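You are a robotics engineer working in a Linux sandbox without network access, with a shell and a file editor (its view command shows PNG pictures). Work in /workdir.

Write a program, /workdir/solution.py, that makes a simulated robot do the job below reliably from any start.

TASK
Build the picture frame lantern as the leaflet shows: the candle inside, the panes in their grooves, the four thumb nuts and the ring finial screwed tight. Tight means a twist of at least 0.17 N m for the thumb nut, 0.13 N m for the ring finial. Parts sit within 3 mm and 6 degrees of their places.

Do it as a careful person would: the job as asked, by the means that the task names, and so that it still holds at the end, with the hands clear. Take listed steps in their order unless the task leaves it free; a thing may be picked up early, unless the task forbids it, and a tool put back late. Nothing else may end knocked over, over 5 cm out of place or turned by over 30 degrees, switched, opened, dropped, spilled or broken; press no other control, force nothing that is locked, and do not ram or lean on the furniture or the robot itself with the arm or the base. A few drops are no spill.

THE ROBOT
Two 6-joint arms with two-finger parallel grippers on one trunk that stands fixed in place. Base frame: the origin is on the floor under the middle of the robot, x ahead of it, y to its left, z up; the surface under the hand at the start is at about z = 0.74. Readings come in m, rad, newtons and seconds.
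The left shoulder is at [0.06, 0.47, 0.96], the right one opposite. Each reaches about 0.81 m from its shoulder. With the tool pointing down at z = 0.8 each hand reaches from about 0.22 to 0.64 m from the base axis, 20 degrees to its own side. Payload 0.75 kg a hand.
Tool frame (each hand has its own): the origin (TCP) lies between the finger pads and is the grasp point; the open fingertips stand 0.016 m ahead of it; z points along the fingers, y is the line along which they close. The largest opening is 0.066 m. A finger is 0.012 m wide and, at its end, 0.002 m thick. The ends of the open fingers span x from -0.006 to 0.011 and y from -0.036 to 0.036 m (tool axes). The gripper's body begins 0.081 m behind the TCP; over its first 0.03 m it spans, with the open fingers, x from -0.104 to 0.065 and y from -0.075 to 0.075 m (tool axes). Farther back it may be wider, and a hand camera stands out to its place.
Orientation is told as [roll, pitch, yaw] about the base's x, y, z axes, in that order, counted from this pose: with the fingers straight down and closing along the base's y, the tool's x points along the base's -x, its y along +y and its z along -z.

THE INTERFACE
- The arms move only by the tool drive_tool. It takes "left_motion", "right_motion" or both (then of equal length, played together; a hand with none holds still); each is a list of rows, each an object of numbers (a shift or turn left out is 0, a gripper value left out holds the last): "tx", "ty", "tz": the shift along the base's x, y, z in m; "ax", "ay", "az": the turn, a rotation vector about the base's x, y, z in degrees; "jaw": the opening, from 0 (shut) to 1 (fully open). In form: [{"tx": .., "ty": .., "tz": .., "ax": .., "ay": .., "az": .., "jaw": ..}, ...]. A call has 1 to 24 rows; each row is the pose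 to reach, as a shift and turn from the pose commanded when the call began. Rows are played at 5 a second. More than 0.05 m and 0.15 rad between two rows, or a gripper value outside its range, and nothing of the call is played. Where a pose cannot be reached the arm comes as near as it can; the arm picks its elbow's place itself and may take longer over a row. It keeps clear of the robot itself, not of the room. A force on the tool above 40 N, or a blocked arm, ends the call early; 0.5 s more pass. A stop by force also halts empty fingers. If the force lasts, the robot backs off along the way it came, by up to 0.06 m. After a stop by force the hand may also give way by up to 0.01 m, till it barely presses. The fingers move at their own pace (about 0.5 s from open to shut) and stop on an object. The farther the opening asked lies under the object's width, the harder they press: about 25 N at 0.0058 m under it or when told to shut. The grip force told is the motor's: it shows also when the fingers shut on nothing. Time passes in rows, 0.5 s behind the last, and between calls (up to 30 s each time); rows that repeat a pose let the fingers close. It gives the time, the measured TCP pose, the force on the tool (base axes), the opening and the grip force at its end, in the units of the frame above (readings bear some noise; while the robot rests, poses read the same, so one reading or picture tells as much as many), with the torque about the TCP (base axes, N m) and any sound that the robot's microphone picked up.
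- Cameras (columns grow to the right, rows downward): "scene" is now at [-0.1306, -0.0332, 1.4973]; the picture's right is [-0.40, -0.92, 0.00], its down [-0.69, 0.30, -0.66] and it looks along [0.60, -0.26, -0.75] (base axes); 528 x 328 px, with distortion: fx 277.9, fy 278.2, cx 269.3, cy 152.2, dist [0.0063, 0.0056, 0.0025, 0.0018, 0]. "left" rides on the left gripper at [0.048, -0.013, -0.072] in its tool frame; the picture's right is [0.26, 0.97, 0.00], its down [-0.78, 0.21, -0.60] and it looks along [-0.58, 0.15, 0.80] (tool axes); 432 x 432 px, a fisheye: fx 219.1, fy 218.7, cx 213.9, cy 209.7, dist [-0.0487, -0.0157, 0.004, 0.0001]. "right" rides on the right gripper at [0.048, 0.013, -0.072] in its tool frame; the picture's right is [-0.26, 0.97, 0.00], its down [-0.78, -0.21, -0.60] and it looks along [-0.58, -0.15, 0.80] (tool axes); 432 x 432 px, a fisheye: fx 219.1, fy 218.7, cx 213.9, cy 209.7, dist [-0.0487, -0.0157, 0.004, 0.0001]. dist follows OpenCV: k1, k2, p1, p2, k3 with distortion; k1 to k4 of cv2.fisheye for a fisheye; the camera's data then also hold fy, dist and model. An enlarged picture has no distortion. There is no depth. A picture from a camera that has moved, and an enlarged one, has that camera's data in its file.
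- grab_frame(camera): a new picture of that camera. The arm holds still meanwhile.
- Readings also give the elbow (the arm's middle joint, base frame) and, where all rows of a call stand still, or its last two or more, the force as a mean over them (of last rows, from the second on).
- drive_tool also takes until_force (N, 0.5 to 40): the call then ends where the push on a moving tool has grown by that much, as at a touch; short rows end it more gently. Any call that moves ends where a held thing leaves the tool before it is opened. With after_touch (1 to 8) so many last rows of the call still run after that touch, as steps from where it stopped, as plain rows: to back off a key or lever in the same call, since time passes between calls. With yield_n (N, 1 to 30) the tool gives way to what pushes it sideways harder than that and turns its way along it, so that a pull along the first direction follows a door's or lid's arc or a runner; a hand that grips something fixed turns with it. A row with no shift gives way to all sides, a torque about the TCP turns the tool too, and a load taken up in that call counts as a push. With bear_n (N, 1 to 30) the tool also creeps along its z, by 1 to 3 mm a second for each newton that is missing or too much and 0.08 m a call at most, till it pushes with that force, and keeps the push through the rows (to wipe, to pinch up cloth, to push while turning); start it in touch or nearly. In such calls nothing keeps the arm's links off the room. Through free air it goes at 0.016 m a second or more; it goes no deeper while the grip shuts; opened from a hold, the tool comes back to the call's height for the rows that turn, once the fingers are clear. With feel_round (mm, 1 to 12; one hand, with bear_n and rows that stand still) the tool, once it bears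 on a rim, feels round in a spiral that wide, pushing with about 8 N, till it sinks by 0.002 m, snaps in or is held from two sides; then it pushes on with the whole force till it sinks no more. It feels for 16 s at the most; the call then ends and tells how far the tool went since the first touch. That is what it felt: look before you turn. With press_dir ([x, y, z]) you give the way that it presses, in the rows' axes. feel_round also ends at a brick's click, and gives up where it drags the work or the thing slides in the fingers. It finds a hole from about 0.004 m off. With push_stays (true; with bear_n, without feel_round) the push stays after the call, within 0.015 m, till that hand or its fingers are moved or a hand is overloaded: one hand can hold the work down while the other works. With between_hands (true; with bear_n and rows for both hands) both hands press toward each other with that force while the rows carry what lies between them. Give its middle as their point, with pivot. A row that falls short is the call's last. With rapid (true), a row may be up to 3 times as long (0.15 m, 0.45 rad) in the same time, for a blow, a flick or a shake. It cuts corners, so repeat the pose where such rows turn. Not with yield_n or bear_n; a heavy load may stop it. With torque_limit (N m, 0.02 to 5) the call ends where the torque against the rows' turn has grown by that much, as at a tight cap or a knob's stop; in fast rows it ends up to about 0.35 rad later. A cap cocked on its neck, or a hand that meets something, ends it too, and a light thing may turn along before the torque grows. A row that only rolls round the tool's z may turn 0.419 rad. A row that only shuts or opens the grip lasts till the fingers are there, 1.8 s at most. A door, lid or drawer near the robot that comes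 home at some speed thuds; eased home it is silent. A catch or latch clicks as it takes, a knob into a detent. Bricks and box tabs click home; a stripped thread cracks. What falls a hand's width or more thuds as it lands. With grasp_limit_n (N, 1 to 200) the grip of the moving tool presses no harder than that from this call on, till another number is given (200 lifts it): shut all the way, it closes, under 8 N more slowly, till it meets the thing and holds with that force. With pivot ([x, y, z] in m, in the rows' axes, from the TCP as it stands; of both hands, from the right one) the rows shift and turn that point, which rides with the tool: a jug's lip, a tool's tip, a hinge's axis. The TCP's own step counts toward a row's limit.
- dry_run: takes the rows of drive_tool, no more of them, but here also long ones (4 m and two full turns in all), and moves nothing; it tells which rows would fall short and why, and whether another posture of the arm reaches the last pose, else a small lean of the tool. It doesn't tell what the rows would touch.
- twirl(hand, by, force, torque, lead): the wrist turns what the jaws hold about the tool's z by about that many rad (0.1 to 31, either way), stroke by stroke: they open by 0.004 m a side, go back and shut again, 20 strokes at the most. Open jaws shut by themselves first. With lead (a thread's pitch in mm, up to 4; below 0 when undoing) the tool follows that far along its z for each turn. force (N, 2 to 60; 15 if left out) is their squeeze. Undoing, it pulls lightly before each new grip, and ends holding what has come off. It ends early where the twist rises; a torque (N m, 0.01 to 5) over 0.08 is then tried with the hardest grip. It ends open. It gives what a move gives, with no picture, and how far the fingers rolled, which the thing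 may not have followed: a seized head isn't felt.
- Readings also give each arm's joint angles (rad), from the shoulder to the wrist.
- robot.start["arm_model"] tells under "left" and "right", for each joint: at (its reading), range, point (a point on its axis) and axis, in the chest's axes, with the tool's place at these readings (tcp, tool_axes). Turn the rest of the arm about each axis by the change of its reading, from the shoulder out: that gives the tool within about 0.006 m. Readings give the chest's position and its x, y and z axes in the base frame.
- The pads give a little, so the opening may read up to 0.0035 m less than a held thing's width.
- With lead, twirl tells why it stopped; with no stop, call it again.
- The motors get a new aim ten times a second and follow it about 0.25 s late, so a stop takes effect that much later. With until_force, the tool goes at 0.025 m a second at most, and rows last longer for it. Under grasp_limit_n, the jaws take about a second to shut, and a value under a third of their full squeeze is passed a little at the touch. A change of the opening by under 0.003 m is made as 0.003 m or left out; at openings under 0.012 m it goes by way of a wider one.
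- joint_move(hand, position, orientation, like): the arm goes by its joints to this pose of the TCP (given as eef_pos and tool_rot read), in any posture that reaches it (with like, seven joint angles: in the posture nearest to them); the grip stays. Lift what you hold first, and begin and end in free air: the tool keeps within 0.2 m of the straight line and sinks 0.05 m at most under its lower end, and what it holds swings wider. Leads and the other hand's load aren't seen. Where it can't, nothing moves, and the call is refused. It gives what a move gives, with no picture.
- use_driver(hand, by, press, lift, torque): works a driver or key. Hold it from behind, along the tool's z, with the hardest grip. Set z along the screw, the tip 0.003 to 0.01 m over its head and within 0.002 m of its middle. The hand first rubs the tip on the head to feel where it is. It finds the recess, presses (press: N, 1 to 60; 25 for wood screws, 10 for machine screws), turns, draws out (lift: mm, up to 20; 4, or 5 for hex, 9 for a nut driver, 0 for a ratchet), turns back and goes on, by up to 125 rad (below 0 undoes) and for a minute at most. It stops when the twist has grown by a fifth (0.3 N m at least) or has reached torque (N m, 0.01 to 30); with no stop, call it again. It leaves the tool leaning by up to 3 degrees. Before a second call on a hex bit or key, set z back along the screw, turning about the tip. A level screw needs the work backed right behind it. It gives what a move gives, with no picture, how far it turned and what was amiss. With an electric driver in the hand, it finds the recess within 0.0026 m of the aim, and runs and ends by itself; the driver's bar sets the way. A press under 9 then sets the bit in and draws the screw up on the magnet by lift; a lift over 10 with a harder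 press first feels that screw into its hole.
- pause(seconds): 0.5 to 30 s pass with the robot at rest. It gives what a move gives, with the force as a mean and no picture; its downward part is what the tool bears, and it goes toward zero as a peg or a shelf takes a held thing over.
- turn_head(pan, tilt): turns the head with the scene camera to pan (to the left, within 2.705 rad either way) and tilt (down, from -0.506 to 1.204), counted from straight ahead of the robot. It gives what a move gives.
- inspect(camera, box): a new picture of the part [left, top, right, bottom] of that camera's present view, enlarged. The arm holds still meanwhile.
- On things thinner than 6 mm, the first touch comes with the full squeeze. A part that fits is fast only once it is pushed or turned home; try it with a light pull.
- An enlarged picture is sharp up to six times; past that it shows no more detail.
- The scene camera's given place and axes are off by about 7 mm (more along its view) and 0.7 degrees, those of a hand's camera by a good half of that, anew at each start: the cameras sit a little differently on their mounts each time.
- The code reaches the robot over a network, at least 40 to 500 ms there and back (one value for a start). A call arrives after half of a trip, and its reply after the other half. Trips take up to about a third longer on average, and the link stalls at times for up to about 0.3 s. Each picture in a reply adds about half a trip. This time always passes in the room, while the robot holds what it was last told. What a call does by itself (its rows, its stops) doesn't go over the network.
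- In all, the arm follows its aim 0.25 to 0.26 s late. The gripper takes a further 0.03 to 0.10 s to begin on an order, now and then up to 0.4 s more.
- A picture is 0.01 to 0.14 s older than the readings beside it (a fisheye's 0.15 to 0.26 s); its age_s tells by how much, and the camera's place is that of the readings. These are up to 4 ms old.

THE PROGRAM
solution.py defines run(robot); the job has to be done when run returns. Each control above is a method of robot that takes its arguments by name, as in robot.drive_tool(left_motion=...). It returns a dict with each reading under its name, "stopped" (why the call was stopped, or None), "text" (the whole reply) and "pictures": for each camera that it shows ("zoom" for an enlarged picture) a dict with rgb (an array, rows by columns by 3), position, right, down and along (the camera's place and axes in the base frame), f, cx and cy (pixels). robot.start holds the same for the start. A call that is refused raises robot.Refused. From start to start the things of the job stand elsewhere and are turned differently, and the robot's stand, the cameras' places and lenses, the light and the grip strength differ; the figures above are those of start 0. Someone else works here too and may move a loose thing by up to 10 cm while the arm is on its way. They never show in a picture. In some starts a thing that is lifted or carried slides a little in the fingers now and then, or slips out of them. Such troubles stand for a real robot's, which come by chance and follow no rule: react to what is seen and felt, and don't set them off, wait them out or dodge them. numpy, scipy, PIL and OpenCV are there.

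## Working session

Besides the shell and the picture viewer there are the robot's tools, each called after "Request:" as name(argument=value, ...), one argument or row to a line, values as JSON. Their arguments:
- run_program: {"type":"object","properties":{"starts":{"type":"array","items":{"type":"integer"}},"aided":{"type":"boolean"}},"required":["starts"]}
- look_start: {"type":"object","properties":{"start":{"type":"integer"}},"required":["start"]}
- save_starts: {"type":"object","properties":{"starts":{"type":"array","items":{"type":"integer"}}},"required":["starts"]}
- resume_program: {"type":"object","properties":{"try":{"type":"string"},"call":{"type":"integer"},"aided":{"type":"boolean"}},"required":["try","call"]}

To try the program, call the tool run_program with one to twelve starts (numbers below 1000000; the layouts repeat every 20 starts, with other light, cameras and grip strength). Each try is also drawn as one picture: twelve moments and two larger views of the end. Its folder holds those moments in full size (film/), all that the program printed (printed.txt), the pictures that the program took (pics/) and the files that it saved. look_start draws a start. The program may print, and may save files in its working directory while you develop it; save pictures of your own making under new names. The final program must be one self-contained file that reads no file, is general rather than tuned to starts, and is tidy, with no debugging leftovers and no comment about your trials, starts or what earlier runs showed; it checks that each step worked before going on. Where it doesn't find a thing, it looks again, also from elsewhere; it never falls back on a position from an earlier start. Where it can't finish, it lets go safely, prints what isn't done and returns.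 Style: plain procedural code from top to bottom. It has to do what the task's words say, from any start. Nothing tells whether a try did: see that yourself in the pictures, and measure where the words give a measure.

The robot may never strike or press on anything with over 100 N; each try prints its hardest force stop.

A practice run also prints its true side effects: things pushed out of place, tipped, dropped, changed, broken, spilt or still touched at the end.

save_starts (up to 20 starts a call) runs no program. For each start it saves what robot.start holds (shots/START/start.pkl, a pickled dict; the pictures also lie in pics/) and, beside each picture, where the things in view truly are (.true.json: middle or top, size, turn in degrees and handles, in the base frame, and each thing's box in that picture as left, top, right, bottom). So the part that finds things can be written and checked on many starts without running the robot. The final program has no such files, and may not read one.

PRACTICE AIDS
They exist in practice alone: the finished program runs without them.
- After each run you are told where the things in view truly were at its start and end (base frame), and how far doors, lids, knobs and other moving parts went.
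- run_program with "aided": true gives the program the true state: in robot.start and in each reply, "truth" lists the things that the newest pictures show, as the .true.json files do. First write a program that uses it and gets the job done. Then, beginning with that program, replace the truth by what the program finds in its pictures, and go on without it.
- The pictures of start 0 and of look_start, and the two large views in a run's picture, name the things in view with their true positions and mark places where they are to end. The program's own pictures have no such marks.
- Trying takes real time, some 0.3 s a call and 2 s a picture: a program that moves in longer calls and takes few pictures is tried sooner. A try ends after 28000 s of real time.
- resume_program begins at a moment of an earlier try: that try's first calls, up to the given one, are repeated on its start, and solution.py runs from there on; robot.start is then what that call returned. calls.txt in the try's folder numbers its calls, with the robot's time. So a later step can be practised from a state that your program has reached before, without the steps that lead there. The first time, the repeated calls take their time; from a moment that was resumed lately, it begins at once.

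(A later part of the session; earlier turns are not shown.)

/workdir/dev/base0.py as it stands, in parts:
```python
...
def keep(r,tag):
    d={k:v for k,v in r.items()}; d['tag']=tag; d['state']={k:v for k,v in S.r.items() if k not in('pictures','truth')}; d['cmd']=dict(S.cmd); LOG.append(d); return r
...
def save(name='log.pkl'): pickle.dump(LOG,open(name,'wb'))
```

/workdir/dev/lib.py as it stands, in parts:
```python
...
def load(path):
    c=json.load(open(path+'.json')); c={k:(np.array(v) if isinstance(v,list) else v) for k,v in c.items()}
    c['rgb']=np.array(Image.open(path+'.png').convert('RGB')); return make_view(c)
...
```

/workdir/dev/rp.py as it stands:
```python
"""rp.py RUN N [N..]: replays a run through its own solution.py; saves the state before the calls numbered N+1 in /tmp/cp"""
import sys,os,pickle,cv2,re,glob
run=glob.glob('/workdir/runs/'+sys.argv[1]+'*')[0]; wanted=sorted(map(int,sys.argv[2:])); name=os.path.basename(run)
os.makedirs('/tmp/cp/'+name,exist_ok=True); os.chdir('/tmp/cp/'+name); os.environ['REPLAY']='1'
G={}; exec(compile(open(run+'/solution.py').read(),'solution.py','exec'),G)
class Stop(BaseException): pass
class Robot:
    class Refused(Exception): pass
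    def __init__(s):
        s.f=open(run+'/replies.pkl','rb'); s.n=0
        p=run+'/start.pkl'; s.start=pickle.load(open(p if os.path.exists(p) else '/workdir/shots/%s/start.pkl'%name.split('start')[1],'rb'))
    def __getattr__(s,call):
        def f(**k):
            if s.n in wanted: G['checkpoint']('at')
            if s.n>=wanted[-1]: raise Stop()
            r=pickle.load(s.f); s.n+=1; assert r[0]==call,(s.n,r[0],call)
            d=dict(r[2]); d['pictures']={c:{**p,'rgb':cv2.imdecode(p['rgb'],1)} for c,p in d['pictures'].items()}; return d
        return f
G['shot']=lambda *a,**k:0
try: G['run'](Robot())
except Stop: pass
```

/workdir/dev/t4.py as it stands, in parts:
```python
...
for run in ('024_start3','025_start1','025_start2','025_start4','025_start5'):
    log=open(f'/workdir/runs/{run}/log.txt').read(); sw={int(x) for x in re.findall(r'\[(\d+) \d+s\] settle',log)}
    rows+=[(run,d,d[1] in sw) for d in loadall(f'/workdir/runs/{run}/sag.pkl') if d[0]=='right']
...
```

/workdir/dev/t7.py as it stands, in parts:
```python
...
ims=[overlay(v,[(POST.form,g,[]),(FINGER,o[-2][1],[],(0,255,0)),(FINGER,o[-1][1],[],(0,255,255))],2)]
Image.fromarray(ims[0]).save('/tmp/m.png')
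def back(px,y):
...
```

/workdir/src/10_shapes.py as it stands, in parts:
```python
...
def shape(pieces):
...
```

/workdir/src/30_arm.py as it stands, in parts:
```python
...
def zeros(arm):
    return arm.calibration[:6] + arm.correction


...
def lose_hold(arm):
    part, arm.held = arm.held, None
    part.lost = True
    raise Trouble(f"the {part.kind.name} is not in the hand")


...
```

Request:
run_program(
  starts=[40,41,42,43,44,45,46,47,48,49,50,51],
)

```text
start 40: the program ran to its end; ended at 380 s after 229 calls; force stops 0; side effects: none; picture: runs/037_start40/film.png
truly, at the start (base frame, m): candle cup middle [0.353, 0.108, 0.759], turned -90.0 degrees; beaded ring middle [0.383, 0.008, 0.761], turned -90.0 degrees; unlit candle middle [0.353, 0.188, 0.776], turned -90.0 degrees; grooved post middle [0.368, -0.297, 0.804], turned -90.0 degrees; framed pane middle [0.488, -0.316, 0.8], turned 0.0 degrees; grooved post middle [0.368, -0.357, 0.804], turned -90.0 degrees; framed pane middle [0.488, -0.371, 0.8], turned 0.0 degrees; grooved post middle [0.368, -0.417, 0.804], turned -90.0 degrees; framed pane middle [0.488, -0.426, 0.8], turned 0.0 degrees; grooved post middle [0.368, -0.477, 0.804], turned -90.0 degrees; framed pane middle [0.488, -0.481, 0.8], turned 0.0 degrees; lantern crown plate middle [0.478, 0.158, 0.762], turned -90.0 degrees; lantern roof middle [0.498, 0.008, 0.781], turned -90.0 degrees; round hood middle [0.288, 0.008, 0.752], turned -90.0 degrees; thumb nut middle [0.283, -0.297, 0.754], turned -90.0 degrees; thumb nut middle [0.283, -0.357, 0.754], turned -90.0 degrees
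truly, at the end (base frame, m): candle cup middle [0.353, 0.108, 0.759], turned -90.0 degrees; beaded ring middle [0.383, 0.008, 0.761], turned -90.0 degrees; unlit candle middle [0.267, -0.038, 0.776], turned -91.0 degrees; grooved post middle [0.368, -0.297, 0.804], turned -90.0 degrees; framed pane middle [0.63, -0.36, 0.741], turned 91.0 degrees; grooved post middle [0.441, -0.339, 0.756], turned -38.0 degrees; framed pane middle [0.488, -0.374, 0.8], turned 0.0 degrees; grooved post middle [0.368, -0.417, 0.804], turned -90.0 degrees; framed pane middle [0.488, -0.426, 0.8], turned 0.0 degrees; grooved post middle [0.368, -0.477, 0.804], turned -90.0 degrees; framed pane middle [0.488, -0.481, 0.8], turned 0.0 degrees; lantern crown plate middle [0.478, 0.158, 0.762], turned -90.0 degrees; lantern roof middle [0.498, 0.008, 0.781], turned -90.0 degrees; round hood middle [0.288, 0.008, 0.752], turned -90.0 degrees; thumb nut middle [0.283, -0.297, 0.754], turned -90.0 degrees; thumb nut middle [0.283, -0.357, 0.754], turned -90.0 degrees

start 41: the program ran to its end; ended at 386 s after 222 calls; force stops 0; side effects: none; picture: runs/037_start41/film.png
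truly, at the start (base frame, m): candle cup middle [0.353, 0.108, 0.759], turned -90.0 degrees; beaded ring middle [0.383, 0.008, 0.761], turned -90.0 degrees; unlit candle middle [0.353, 0.188, 0.776], turned -90.0 degrees; grooved post middle [0.368, -0.297, 0.804], turned -90.0 degrees; framed pane middle [0.488, -0.316, 0.8], turned 0.0 degrees; grooved post middle [0.368, -0.357, 0.804], turned -90.0 degrees; framed pane middle [0.488, -0.371, 0.8], turned 0.0 degrees; grooved post middle [0.368, -0.417, 0.804], turned -90.0 degrees; framed pane middle [0.488, -0.426, 0.8], turned 0.0 degrees; grooved post middle [0.368, -0.477, 0.804], turned -90.0 degrees; framed pane middle [0.488, -0.481, 0.8], turned 0.0 degrees; lantern crown plate middle [0.478, 0.158, 0.762], turned -90.0 degrees; lantern roof middle [0.498, 0.008, 0.781], turned -90.0 degrees; round hood middle [0.288, 0.008, 0.752], turned -90.0 degrees; thumb nut middle [0.283, -0.297, 0.754], turned -90.0 degrees; thumb nut middle [0.283, -0.357, 0.754], turned -90.0 degrees
truly, at the end (base frame, m): candle cup middle [0.353, 0.108, 0.759], turned -90.0 degrees; beaded ring middle [0.449, -0.141, 0.769], turned -100.0 degrees; unlit candle middle [0.353, 0.188, 0.776], turned -90.0 degrees; grooved post middle [0.368, -0.302, 0.805], turned -91.0 degrees; framed pane middle [0.488, -0.317, 0.8], turned 0.0 degrees; grooved post middle [0.368, -0.357, 0.804], turned -90.0 degrees; framed pane middle [0.488, -0.373, 0.8], turned 0.0 degrees; grooved post middle [0.368, -0.416, 0.804], turned -90.0 degrees; framed pane middle [0.488, -0.428, 0.8], turned 0.0 degrees; grooved post middle [0.368, -0.477, 0.804], turned -90.0 degrees; framed pane middle [0.425, -0.275, 0.781], turned -104.0 degrees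; lantern crown plate middle [0.478, 0.158, 0.762], turned -90.0 degrees; lantern roof middle [0.498, 0.008, 0.781], turned -90.0 degrees; round hood middle [0.289, 0.007, 0.752], turned -90.0 degrees; thumb nut middle [0.283, -0.297, 0.754], turned -90.0 degrees; thumb nut middle [0.283, -0.357, 0.754], turned -90.0 degrees

start 42: the program ran to its end; ended at 386 s after 218 calls; force stops 0; side effects: ln candle is still touched; picture: runs/037_start42/film.png
truly, at the start (base frame, m): candle cup middle [0.353, 0.108, 0.759], turned -90.0 degrees; beaded ring middle [0.383, 0.008, 0.761], turned -90.0 degrees; unlit candle middle [0.353, 0.188, 0.776], turned -90.0 degrees; grooved post middle [0.368, -0.297, 0.804], turned -90.0 degrees; framed pane middle [0.488, -0.316, 0.8], turned 0.0 degrees; grooved post middle [0.368, -0.357, 0.804], turned -90.0 degrees; framed pane middle [0.488, -0.371, 0.8], turned 0.0 degrees; grooved post middle [0.368, -0.417, 0.804], turned -90.0 degrees; framed pane middle [0.488, -0.426, 0.8], turned 0.0 degrees; grooved post middle [0.368, -0.477, 0.804], turned -90.0 degrees; framed pane middle [0.488, -0.481, 0.8], turned 0.0 degrees; lantern crown plate middle [0.478, 0.158, 0.762], turned -90.0 degrees; lantern roof middle [0.498, 0.008, 0.781], turned -90.0 degrees; round hood middle [0.288, 0.008, 0.752], turned -90.0 degrees; thumb nut middle [0.283, -0.297, 0.754], turned -90.0 degrees; thumb nut middle [0.283, -0.357, 0.754], turned -90.0 degrees
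truly, at the end (base frame, m): candle cup middle [0.353, 0.108, 0.759], turned -90.0 degrees; beaded ring middle [0.383, 0.008, 0.761], turned -90.0 degrees; unlit candle middle [0.107, -0.048, 0.154], turned 64.0 degrees; grooved post middle [0.368, -0.297, 0.804], turned -90.0 degrees; framed pane middle [0.488, -0.319, 0.8], turned 0.0 degrees; grooved post middle [0.489, -0.281, 0.8], turned -90.0 degrees; framed pane middle [0.488, -0.371, 0.8], turned 0.0 degrees; grooved post middle [0.368, -0.417, 0.804], turned -90.0 degrees; framed pane middle [0.488, -0.429, 0.8], turned 0.0 degrees; grooved post middle [0.368, -0.477, 0.804], turned -90.0 degrees; framed pane middle [0.629, -0.505, 0.745], turned 62.0 degrees; lantern crown plate middle [0.478, 0.158, 0.762], turned -90.0 degrees; lantern roof middle [0.498, 0.008, 0.781], turned -90.0 degrees; round hood middle [0.288, 0.008, 0.752], turned -90.0 degrees; thumb nut middle [0.283, -0.297, 0.754], turned -90.0 degrees; thumb nut middle [0.283, -0.357, 0.754], turned -90.0 degrees

start 43: the program ran to its end; ended at 381 s after 213 calls; force stops 0; side effects: none; picture: runs/037_start43/film.png
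truly, at the start (base frame, m): candle cup middle [0.353, 0.108, 0.759], turned -90.0 degrees; beaded ring middle [0.383, 0.008, 0.761], turned -90.0 degrees; unlit candle middle [0.353, 0.188, 0.776], turned -90.0 degrees; grooved post middle [0.368, -0.297, 0.804], turned -90.0 degrees; framed pane middle [0.488, -0.315, 0.8], turned 0.0 degrees; grooved post middle [0.368, -0.357, 0.804], turned -90.0 degrees; framed pane middle [0.488, -0.37, 0.8], turned 0.0 degrees; grooved post middle [0.368, -0.417, 0.804], turned -90.0 degrees; framed pane middle [0.488, -0.425, 0.8], turned 0.0 degrees; grooved post middle [0.368, -0.477, 0.804], turned -90.0 degrees; framed pane middle [0.488, -0.48, 0.8], turned 0.0 degrees; lantern crown plate middle [0.478, 0.158, 0.762], turned -90.0 degrees; lantern roof middle [0.498, 0.008, 0.781], turned -90.0 degrees; round hood middle [0.288, 0.008, 0.752], turned -90.0 degrees; thumb nut middle [0.283, -0.297, 0.754], turned -90.0 degrees; thumb nut middle [0.283, -0.357, 0.754], turned -90.0 degrees
truly, at the end (base frame, m): candle cup middle [0.353, 0.108, 0.759], turned -90.0 degrees; beaded ring middle [0.379, 0.048, 0.758], turned -31.0 degrees; unlit candle middle [0.353, 0.188, 0.776], turned -90.0 degrees; grooved post middle [0.368, -0.297, 0.804], turned -90.0 degrees; framed pane middle [0.454, -0.282, 0.789], turned -36.0 degrees; grooved post middle [0.368, -0.357, 0.804], turned -90.0 degrees; framed pane middle [0.488, -0.37, 0.8], turned 0.0 degrees; grooved post middle [0.368, -0.417, 0.804], turned -90.0 degrees; framed pane middle [0.488, -0.374, 0.82], turned -1.0 degrees; grooved post middle [0.368, -0.477, 0.804], turned -90.0 degrees; framed pane middle [0.488, -0.48, 0.8], turned 0.0 degrees; lantern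 crown plate middle [0.461, 0.034, 0.793], turned -94.0 degrees; lantern roof middle [0.498, 0.008, 0.781], turned -90.0 degrees; round hood middle [0.288, 0.008, 0.752], turned -90.0 degrees; thumb nut middle [0.283, -0.297, 0.754], turned -90.0 degrees; thumb nut middle [0.283, -0.357, 0.754], turned -90.0 degrees

start 44: the program ran to its end; ended at 429 s after 215 calls; force stops 0; side effects: none; picture: runs/037_start44/film.png
truly, at the start (base frame, m): candle cup middle [0.353, 0.108, 0.759], turned -90.0 degrees; beaded ring middle [0.383, 0.008, 0.761], turned -90.0 degrees; unlit candle middle [0.353, 0.188, 0.776], turned -90.0 degrees; grooved post middle [0.368, -0.297, 0.804], turned -90.0 degrees; framed pane middle [0.488, -0.316, 0.8], turned 0.0 degrees; grooved post middle [0.368, -0.357, 0.804], turned -90.0 degrees; framed pane middle [0.488, -0.371, 0.8], turned 0.0 degrees; grooved post middle [0.368, -0.417, 0.804], turned -90.0 degrees; framed pane middle [0.488, -0.426, 0.8], turned 0.0 degrees; grooved post middle [0.368, -0.477, 0.804], turned -90.0 degrees; framed pane middle [0.488, -0.481, 0.8], turned 0.0 degrees; lantern crown plate middle [0.478, 0.158, 0.762], turned -90.0 degrees; lantern roof middle [0.498, 0.008, 0.781], turned -90.0 degrees; round hood middle [0.288, 0.008, 0.752], turned -90.0 degrees; thumb nut middle [0.283, -0.297, 0.754], turned -90.0 degrees; thumb nut middle [0.283, -0.357, 0.754], turned -90.0 degrees
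truly, at the end (base frame, m): candle cup middle [0.345, 0.137, 0.764], turned -166.0 degrees; beaded ring middle [0.383, 0.008, 0.761], turned -90.0 degrees; unlit candle middle [0.353, 0.188, 0.776], turned -90.0 degrees; grooved post middle [0.368, -0.297, 0.804], turned -90.0 degrees; framed pane middle [0.487, -0.317, 0.8], turned 0.0 degrees; grooved post middle [0.368, -0.357, 0.804], turned -90.0 degrees; framed pane middle [0.488, -0.371, 0.8], turned 0.0 degrees; grooved post middle [0.368, -0.417, 0.804], turned -90.0 degrees; framed pane middle [0.488, -0.426, 0.8], turned 0.0 degrees; grooved post middle [0.368, -0.477, 0.804], turned -90.0 degrees; framed pane middle [0.488, -0.481, 0.8], turned 0.0 degrees; lantern crown plate middle [0.478, 0.158, 0.762], turned -90.0 degrees; lantern roof middle [0.483, 0.035, 0.781], turned -90.0 degrees; round hood middle [0.288, 0.008, 0.752], turned -90.0 degrees; thumb nut middle [0.283, -0.297, 0.754], turned -90.0 degrees; thumb nut middle [0.373, -0.298, 0.87], turned -139.0 degrees

start 45: the program ran to its end; ended at 404 s after 219 calls; force stops 0; side effects: none; picture: runs/037_start45/film.png
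truly, at the start (base frame, m): candle cup middle [0.353, 0.108, 0.759], turned -90.0 degrees; beaded ring middle [0.383, 0.008, 0.761], turned -90.0 degrees; unlit candle middle [0.353, 0.188, 0.776], turned -90.0 degrees; grooved post middle [0.368, -0.297, 0.804], turned -90.0 degrees; framed pane middle [0.488, -0.316, 0.8], turned 0.0 degrees; grooved post middle [0.368, -0.357, 0.804], turned -90.0 degrees; framed pane middle [0.488, -0.371, 0.8], turned 0.0 degrees; grooved post middle [0.368, -0.417, 0.804], turned -90.0 degrees; framed pane middle [0.488, -0.426, 0.8], turned 0.0 degrees; grooved post middle [0.368, -0.477, 0.804], turned -90.0 degrees; framed pane middle [0.488, -0.481, 0.8], turned 0.0 degrees; lantern crown plate middle [0.478, 0.158, 0.762], turned -90.0 degrees; lantern roof middle [0.498, 0.008, 0.781], turned -90.0 degrees; round hood middle [0.288, 0.008, 0.752], turned -90.0 degrees; thumb nut middle [0.283, -0.297, 0.754], turned -90.0 degrees; thumb nut middle [0.283, -0.357, 0.754], turned -90.0 degrees
truly, at the end (base frame, m): candle cup middle [0.353, 0.108, 0.759], turned -90.0 degrees; beaded ring middle [0.383, 0.008, 0.761], turned -90.0 degrees; unlit candle middle [0.354, 0.188, 0.776], turned -90.0 degrees; grooved post middle [0.368, -0.297, 0.804], turned -90.0 degrees; framed pane middle [0.488, -0.316, 0.8], turned 0.0 degrees; grooved post middle [0.368, -0.357, 0.804], turned -90.0 degrees; framed pane middle [0.49, -0.374, 0.8], turned 0.0 degrees; grooved post middle [0.368, -0.417, 0.804], turned -90.0 degrees; framed pane middle [0.488, -0.429, 0.8], turned 0.0 degrees; grooved post middle [0.419, -0.388, 0.756], turned 163.0 degrees; framed pane middle [0.488, -0.481, 0.8], turned 0.0 degrees; lantern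 crown plate middle [0.478, 0.158, 0.762], turned -90.0 degrees; lantern roof middle [0.498, 0.008, 0.781], turned -90.0 degrees; round hood middle [0.288, 0.008, 0.752], turned -90.0 degrees; thumb nut middle [0.283, -0.297, 0.754], turned -90.0 degrees; thumb nut middle [0.283, -0.357, 0.754], turned -90.0 degrees

start 46: the program ran to its end; ended at 443 s after 218 calls; force stops 0; side effects: none; picture: runs/037_start46/film.png
truly, at the start (base frame, m): candle cup middle [0.353, 0.108, 0.759], turned -90.0 degrees; beaded ring middle [0.383, 0.008, 0.761], turned -90.0 degrees; unlit candle middle [0.353, 0.188, 0.776], turned -90.0 degrees; grooved post middle [0.368, -0.297, 0.804], turned -90.0 degrees; framed pane middle [0.488, -0.316, 0.8], turned 0.0 degrees; grooved post middle [0.368, -0.357, 0.804], turned -90.0 degrees; framed pane middle [0.488, -0.371, 0.8], turned 0.0 degrees; grooved post middle [0.368, -0.417, 0.804], turned -90.0 degrees; framed pane middle [0.488, -0.426, 0.8], turned 0.0 degrees; grooved post middle [0.368, -0.477, 0.804], turned -90.0 degrees; framed pane middle [0.488, -0.481, 0.8], turned 0.0 degrees; lantern crown plate middle [0.478, 0.158, 0.762], turned -90.0 degrees; lantern roof middle [0.498, 0.008, 0.781], turned -90.0 degrees; round hood middle [0.288, 0.008, 0.752], turned -90.0 degrees; thumb nut middle [0.283, -0.297, 0.754], turned -90.0 degrees; thumb nut middle [0.283, -0.357, 0.754], turned -90.0 degrees
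truly, at the end (base frame, m): candle cup middle [0.293, 0.185, 0.759], turned -86.0 degrees; beaded ring middle [0.383, 0.008, 0.761], turned -90.0 degrees; unlit candle middle [0.353, 0.188, 0.776], turned -90.0 degrees; grooved post middle [0.368, -0.297, 0.804], turned -90.0 degrees; framed pane middle [0.487, -0.315, 0.8], turned 0.0 degrees; grooved post middle [0.368, -0.357, 0.804], turned -90.0 degrees; framed pane middle [0.488, -0.371, 0.8], turned 0.0 degrees; grooved post middle [0.368, -0.417, 0.804], turned -90.0 degrees; framed pane middle [0.488, -0.426, 0.8], turned 0.0 degrees; grooved post middle [0.368, -0.477, 0.804], turned -90.0 degrees; framed pane middle [0.488, -0.481, 0.8], turned 0.0 degrees; lantern crown plate middle [0.478, 0.158, 0.762], turned -90.0 degrees; lantern roof middle [0.453, -0.149, 0.799], turned -90.0 degrees; round hood middle [0.288, 0.008, 0.752], turned -90.0 degrees; thumb nut middle [0.283, -0.297, 0.754], turned -90.0 degrees; thumb nut middle [0.283, -0.357, 0.754], turned -90.0 degrees

start 47: the program ran to its end; ended at 372 s after 221 calls; force stops 0; side effects: none; picture: runs/037_start47/film.png
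truly, at the start (base frame, m): candle cup middle [0.353, 0.108, 0.759], turned -90.0 degrees; beaded ring middle [0.383, 0.008, 0.761], turned -90.0 degrees; unlit candle middle [0.353, 0.188, 0.776], turned -90.0 degrees; grooved post middle [0.368, -0.297, 0.804], turned -90.0 degrees; framed pane middle [0.488, -0.316, 0.8], turned 0.0 degrees; grooved post middle [0.368, -0.357, 0.804], turned -90.0 degrees; framed pane middle [0.488, -0.371, 0.8], turned 0.0 degrees; grooved post middle [0.368, -0.417, 0.804], turned -90.0 degrees; framed pane middle [0.488, -0.426, 0.8], turned 0.0 degrees; grooved post middle [0.368, -0.477, 0.804], turned -90.0 degrees; framed pane middle [0.488, -0.481, 0.8], turned 0.0 degrees; lantern crown plate middle [0.478, 0.158, 0.762], turned -90.0 degrees; lantern roof middle [0.498, 0.008, 0.781], turned -90.0 degrees; round hood middle [0.288, 0.008, 0.752], turned -90.0 degrees; thumb nut middle [0.283, -0.297, 0.754], turned -90.0 degrees; thumb nut middle [0.283, -0.357, 0.754], turned -90.0 degrees
truly, at the end (base frame, m): candle cup middle [0.353, 0.108, 0.759], turned -90.0 degrees; beaded ring middle [0.383, 0.008, 0.761], turned -90.0 degrees; unlit candle middle [0.353, 0.188, 0.776], turned -90.0 degrees; grooved post middle [0.368, -0.297, 0.804], turned -90.0 degrees; framed pane middle [0.465, -0.068, 0.777], turned -31.0 degrees; grooved post middle [0.368, -0.357, 0.804], turned -90.0 degrees; framed pane middle [0.451, -0.246, 0.767], turned 39.0 degrees; grooved post middle [0.368, -0.417, 0.804], turned -90.0 degrees; framed pane middle [0.488, -0.427, 0.8], turned 0.0 degrees; grooved post middle [0.368, -0.477, 0.804], turned -90.0 degrees; framed pane middle [0.488, -0.482, 0.8], turned 0.0 degrees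; lantern crown plate middle [0.383, -0.109, 0.765], turned -91.0 degrees; lantern roof middle [0.498, 0.009, 0.781], turned -90.0 degrees; round hood middle [0.288, 0.008, 0.752], turned -90.0 degrees; thumb nut middle [0.283, -0.297, 0.754], turned -90.0 degrees; thumb nut middle [0.283, -0.357, 0.754], turned -90.0 degrees

start 48: the program ran to its end; ended at 338 s after 249 calls; force stops 0; side effects: none; picture: runs/037_start48/film.png
truly, at the start (base frame, m): candle cup middle [0.353, 0.108, 0.759], turned -90.0 degrees; beaded ring middle [0.383, 0.008, 0.761], turned -90.0 degrees; unlit candle middle [0.353, 0.188, 0.776], turned -90.0 degrees; grooved post middle [0.368, -0.297, 0.804], turned -90.0 degrees; framed pane middle [0.488, -0.316, 0.8], turned 0.0 degrees; grooved post middle [0.368, -0.357, 0.804], turned -90.0 degrees; framed pane middle [0.488, -0.371, 0.8], turned 0.0 degrees; grooved post middle [0.368, -0.417, 0.804], turned -90.0 degrees; framed pane middle [0.488, -0.426, 0.8], turned 0.0 degrees; grooved post middle [0.368, -0.477, 0.804], turned -90.0 degrees; framed pane middle [0.488, -0.481, 0.8], turned 0.0 degrees; lantern crown plate middle [0.478, 0.158, 0.762], turned -90.0 degrees; lantern roof middle [0.498, 0.008, 0.781], turned -90.0 degrees; round hood middle [0.288, 0.008, 0.752], turned -90.0 degrees; thumb nut middle [0.283, -0.297, 0.754], turned -90.0 degrees; thumb nut middle [0.283, -0.357, 0.754], turned -90.0 degrees
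truly, at the end (base frame, m): candle cup middle [0.353, 0.108, 0.759], turned -90.0 degrees; beaded ring middle [0.383, 0.008, 0.761], turned -90.0 degrees; unlit candle middle [0.353, 0.188, 0.776], turned -90.0 degrees; grooved post middle [0.368, -0.297, 0.804], turned -90.0 degrees; framed pane middle [0.488, -0.316, 0.8], turned 0.0 degrees; grooved post middle [0.368, -0.357, 0.804], turned -90.0 degrees; framed pane middle [0.499, -0.235, 0.789], turned 8.0 degrees; grooved post middle [0.368, -0.417, 0.804], turned -90.0 degrees; framed pane middle [0.583, -0.147, 0.747], turned -10.0 degrees; grooved post middle [0.368, -0.477, 0.804], turned -90.0 degrees; framed pane middle [0.488, -0.481, 0.8], turned 0.0 degrees; lantern crown plate middle [0.478, 0.158, 0.762], turned -90.0 degrees; lantern roof middle [0.498, 0.008, 0.781], turned -90.0 degrees; round hood middle [0.288, 0.008, 0.752], turned -90.0 degrees; thumb nut middle [0.32, -0.255, 0.754], turned -99.0 degrees; thumb nut middle [0.283, -0.357, 0.754], turned -90.0 degrees

start 49: the program ran to its end; ended at 408 s after 210 calls; force stops 0; side effects: none; picture: runs/037_start49/film.png
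truly, at the start (base frame, m): candle cup middle [0.353, 0.108, 0.759], turned -90.0 degrees; beaded ring middle [0.383, 0.008, 0.761], turned -90.0 degrees; unlit candle middle [0.353, 0.188, 0.776], turned -90.0 degrees; grooved post middle [0.368, -0.297, 0.804], turned -90.0 degrees; framed pane middle [0.488, -0.316, 0.8], turned 0.0 degrees; grooved post middle [0.368, -0.357, 0.804], turned -90.0 degrees; framed pane middle [0.488, -0.371, 0.8], turned 0.0 degrees; grooved post middle [0.368, -0.417, 0.804], turned -90.0 degrees; framed pane middle [0.488, -0.426, 0.8], turned 0.0 degrees; grooved post middle [0.368, -0.477, 0.804], turned -90.0 degrees; framed pane middle [0.488, -0.481, 0.8], turned 0.0 degrees; lantern crown plate middle [0.478, 0.158, 0.762], turned -90.0 degrees; lantern roof middle [0.498, 0.008, 0.781], turned -90.0 degrees; round hood middle [0.288, 0.008, 0.752], turned -90.0 degrees; thumb nut middle [0.283, -0.297, 0.754], turned -90.0 degrees; thumb nut middle [0.283, -0.357, 0.754], turned -90.0 degrees
truly, at the end (base frame, m): candle cup middle [0.353, 0.108, 0.759], turned -90.0 degrees; beaded ring middle [0.382, 0.009, 0.761], turned -90.0 degrees; unlit candle middle [0.353, 0.188, 0.776], turned -90.0 degrees; grooved post middle [0.368, -0.297, 0.804], turned -90.0 degrees; framed pane middle [0.488, -0.315, 0.8], turned 0.0 degrees; grooved post middle [0.368, -0.357, 0.804], turned -90.0 degrees; framed pane middle [0.488, -0.373, 0.8], turned 0.0 degrees; grooved post middle [0.457, -0.344, 0.804], turned -93.0 degrees; framed pane middle [0.488, -0.428, 0.8], turned 0.0 degrees; grooved post middle [0.368, -0.477, 0.804], turned -90.0 degrees; framed pane middle [0.506, -0.48, 0.8], turned 0.0 degrees; lantern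 crown plate middle [0.478, 0.158, 0.762], turned -90.0 degrees; lantern roof middle [0.498, 0.008, 0.781], turned -90.0 degrees; round hood middle [0.435, -0.125, 0.77], turned -90.0 degrees; thumb nut middle [0.283, -0.297, 0.754], turned -90.0 degrees; thumb nut middle [0.283, -0.357, 0.754], turned -90.0 degrees

start 50: the program ran to its end; ended at 414 s after 211 calls; force stops 0; side effects: none; picture: runs/037_start50/film.png
truly, at the start (base frame, m): candle cup middle [0.353, 0.108, 0.759], turned -90.0 degrees; beaded ring middle [0.383, 0.008, 0.761], turned -90.0 degrees; unlit candle middle [0.353, 0.188, 0.776], turned -90.0 degrees; grooved post middle [0.368, -0.297, 0.804], turned -90.0 degrees; framed pane middle [0.488, -0.316, 0.8], turned 0.0 degrees; grooved post middle [0.368, -0.357, 0.804], turned -90.0 degrees; framed pane middle [0.488, -0.371, 0.8], turned 0.0 degrees; grooved post middle [0.368, -0.417, 0.804], turned -90.0 degrees; framed pane middle [0.488, -0.426, 0.8], turned 0.0 degrees; grooved post middle [0.368, -0.477, 0.804], turned -90.0 degrees; framed pane middle [0.488, -0.481, 0.8], turned 0.0 degrees; lantern crown plate middle [0.478, 0.158, 0.762], turned -90.0 degrees; lantern roof middle [0.498, 0.008, 0.781], turned -90.0 degrees; round hood middle [0.288, 0.008, 0.752], turned -90.0 degrees; thumb nut middle [0.283, -0.297, 0.754], turned -90.0 degrees; thumb nut middle [0.283, -0.357, 0.754], turned -90.0 degrees
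truly, at the end (base frame, m): candle cup middle [0.353, 0.108, 0.759], turned -90.0 degrees; beaded ring middle [0.446, -0.1, 0.769], turned -98.0 degrees; unlit candle middle [0.353, 0.188, 0.776], turned -90.0 degrees; grooved post middle [0.368, -0.297, 0.804], turned -90.0 degrees; framed pane middle [0.488, -0.319, 0.8], turned 0.0 degrees; grooved post middle [0.368, -0.357, 0.804], turned -90.0 degrees; framed pane middle [0.704, -0.087, 0.786], turned 118.0 degrees; grooved post middle [0.368, -0.417, 0.804], turned -90.0 degrees; framed pane middle [0.488, -0.427, 0.8], turned 0.0 degrees; grooved post middle [0.451, -0.205, 0.822], turned -89.0 degrees; framed pane middle [0.488, -0.482, 0.8], turned 0.0 degrees; lantern crown plate middle [0.478, 0.158, 0.762], turned -90.0 degrees; lantern roof middle [0.498, 0.008, 0.781], turned -90.0 degrees; round hood middle [0.288, 0.008, 0.752], turned -90.0 degrees; thumb nut middle [0.283, -0.297, 0.754], turned -90.0 degrees; thumb nut middle [0.283, -0.357, 0.754], turned -90.0 degrees

start 51: the program ran to its end; ended at 397 s after 231 calls; force stops 0; side effects: none; picture: runs/037_start51/film.png
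truly, at the start (base frame, m): candle cup middle [0.353, 0.108, 0.759], turned -90.0 degrees; beaded ring middle [0.383, 0.008, 0.761], turned -90.0 degrees; unlit candle middle [0.353, 0.188, 0.776], turned -90.0 degrees; grooved post middle [0.368, -0.297, 0.804], turned -90.0 degrees; framed pane middle [0.488, -0.316, 0.8], turned 0.0 degrees; grooved post middle [0.368, -0.357, 0.804], turned -90.0 degrees; framed pane middle [0.488, -0.371, 0.8], turned 0.0 degrees; grooved post middle [0.368, -0.417, 0.804], turned -90.0 degrees; framed pane middle [0.488, -0.426, 0.8], turned 0.0 degrees; grooved post middle [0.368, -0.477, 0.804], turned -90.0 degrees; framed pane middle [0.488, -0.481, 0.8], turned 0.0 degrees; lantern crown plate middle [0.478, 0.158, 0.762], turned -90.0 degrees; lantern roof middle [0.498, 0.008, 0.781], turned -90.0 degrees; round hood middle [0.288, 0.008, 0.752], turned -90.0 degrees; thumb nut middle [0.283, -0.297, 0.754], turned -90.0 degrees; thumb nut middle [0.283, -0.357, 0.754], turned -90.0 degrees
truly, at the end (base frame, m): candle cup middle [0.262, 0.056, 0.759], turned -91.0 degrees; beaded ring middle [0.383, 0.008, 0.761], turned -90.0 degrees; unlit candle middle [0.353, 0.188, 0.776], turned -90.0 degrees; grooved post middle [0.368, -0.297, 0.804], turned -90.0 degrees; framed pane middle [0.488, -0.316, 0.8], turned 0.0 degrees; grooved post middle [0.368, -0.357, 0.804], turned -90.0 degrees; framed pane middle [0.488, -0.374, 0.8], turned 0.0 degrees; grooved post middle [0.368, -0.417, 0.804], turned -90.0 degrees; framed pane middle [0.488, -0.426, 0.8], turned 0.0 degrees; grooved post middle [0.368, -0.477, 0.804], turned -90.0 degrees; framed pane middle [0.449, -0.366, 0.789], turned -85.0 degrees;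 lantern crown plate middle [0.478, 0.158, 0.762], turned -90.0 degrees; lantern roof middle [0.442, -0.12, 0.785], turned -38.0 degrees; round hood middle [0.288, 0.008, 0.752], turned -90.0 degrees; thumb nut middle [0.283, -0.297, 0.754], turned -90.0 degrees; thumb nut middle [0.283, -0.357, 0.754], turned -90.0 degrees
```

```bash
cd /workdir/dev && cat > t10.py <<'EOF'
from lib import *
ims=[]
for run in sorted(glob.glob('/workdir/runs/037*')):
    fs=sorted(glob.glob(run+'/hunt_*.pkl')); keep,i=pickle.load(open(fs[-1],'rb'))
    im=Image.fromarray(keep[0][0]['rgb']); ims.append(np.array(im.resize((640,int(im.height*640/im.width)))))
    print(run[-2:],len(fs),im.size,[re.sub(r'\s+',' ',l.split('] ',1)[1].strip()) for l in open(run+'/log.txt') if 'DROPPED' in l or 'TROUBLE' in l and 'not in the hand' not in l])
h=max(i.shape[0] for i in ims); W=np.zeros((h*4,640*3,3),np.uint8)
for k,i in enumerate(ims): W[k//3*h:k//3*h+i.shape[0],k%3*640:k%3*640+640]=i
Image.fromarray(W).save('/tmp/m.png')
EOF
python3 t10.py
```

```text
40 4 (1253, 669) ['DROPPED pane [ 493.84 -316.48 919.55]', 'DROPPED post [ 415.55 -272.17 929.45]', 'DROPPED candle [276.54 -37.31 816.18]', 'DROPPED ring finial [296.68 -85.92 916.26]']
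41 4 (1257, 676) ['DROPPED pane [ 501.67 -201.03 921.34]', 'DROPPED post [ 367.27 -411.31 917.33]', 'DROPPED beaded ring [ 450.49 -141.7 863.64]', 'DROPPED hood [351.86 -31.75 930.04]']
42 4 (1264, 676) ['DROPPED post [ 507.94 -187.31 911.16]', 'DROPPED ring finial [332.12 -83.74 931.94]', 'DROPPED pane [ 539.75 -347.49 931.19]', 'DROPPED candle [269.94 -27.34 887.78]']
43 4 (1260, 690) ['DROPPED pane [ 505.87 -189.15 922.47]', 'DROPPED crown plate [422.26 -43.27 917.94]', 'TROUBLE the thumb nut cannot be reached', 'DROPPED pane [ 507.88 -287.38 923.25]']
44 4 (1269, 690) ['TROUBLE the roof is not where it was', 'DROPPED candle cup [345.09 116.66 915.91]', 'DROPPED thumb nut [ 392.91 -273.95 941.4 ]', 'DROPPED pane [ 482.85 -308.72 882.75]']
45 4 (1252, 685) ['DROPPED ring finial [293.31 -90.73 919.28]', 'DROPPED post [ 458.01 -389.72 936.74]', 'DROPPED candle [357.47 185.69 911.05]', 'DROPPED pane [ 492.08 -372.92 912.66]']
46 4 (1250, 691) ['DROPPED roof [ 450.79 -158.48 915.4 ]', 'DROPPED pane [ 484.23 -325.27 880.75]', 'TROUBLE the candle cup is not where it was', 'DROPPED thumb nut [ 280.03 -483.44 917.32]']
47 4 (1274, 713) ['DROPPED pane [ 442.45 -242.19 929.32]', 'DROPPED crown plate [ 328.45 -163.41 929.13]', 'TROUBLE the thumb nut cannot be reached', 'DROPPED pane [ 444.24 -106.66 903.62]']
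48 4 (1271, 678) ['DROPPED pane [ 498.3 -189.49 930.53]', 'DROPPED thumb nut [ 362.44 -187.52 940.29]', 'DROPPED pane [ 521.58 -192.57 927.94]', 'TROUBLE the crown plate cannot be reached']
49 4 (1273, 697) ['DROPPED hood [ 443.52 -154.41 971.99]', 'DROPPED post [ 474.63 -277.84 939.67]', 'DROPPED beaded ring [378.47 3.55 919.97]', 'DROPPED pane [ 475.03 -486.3 923.82]']
50 4 (1279, 666) ['DROPPED hood [295.08 15.89 928.7 ]', 'DROPPED pane [ 520.97 -248.95 938.19]', 'DROPPED beaded ring [ 462.29 -139.38 919.08]', 'DROPPED post [ 437.2 -149.68 939.08]']
51 4 (1263, 708) ['DROPPED thumb nut [ 279.04 -431.28 891.75]', 'DROPPED pane [ 527.28 -289.71 929.62]', 'DROPPED candle cup [263.24 46.82 829.44]', 'DROPPED roof [ 452.58 -154.74 913.05]']
```

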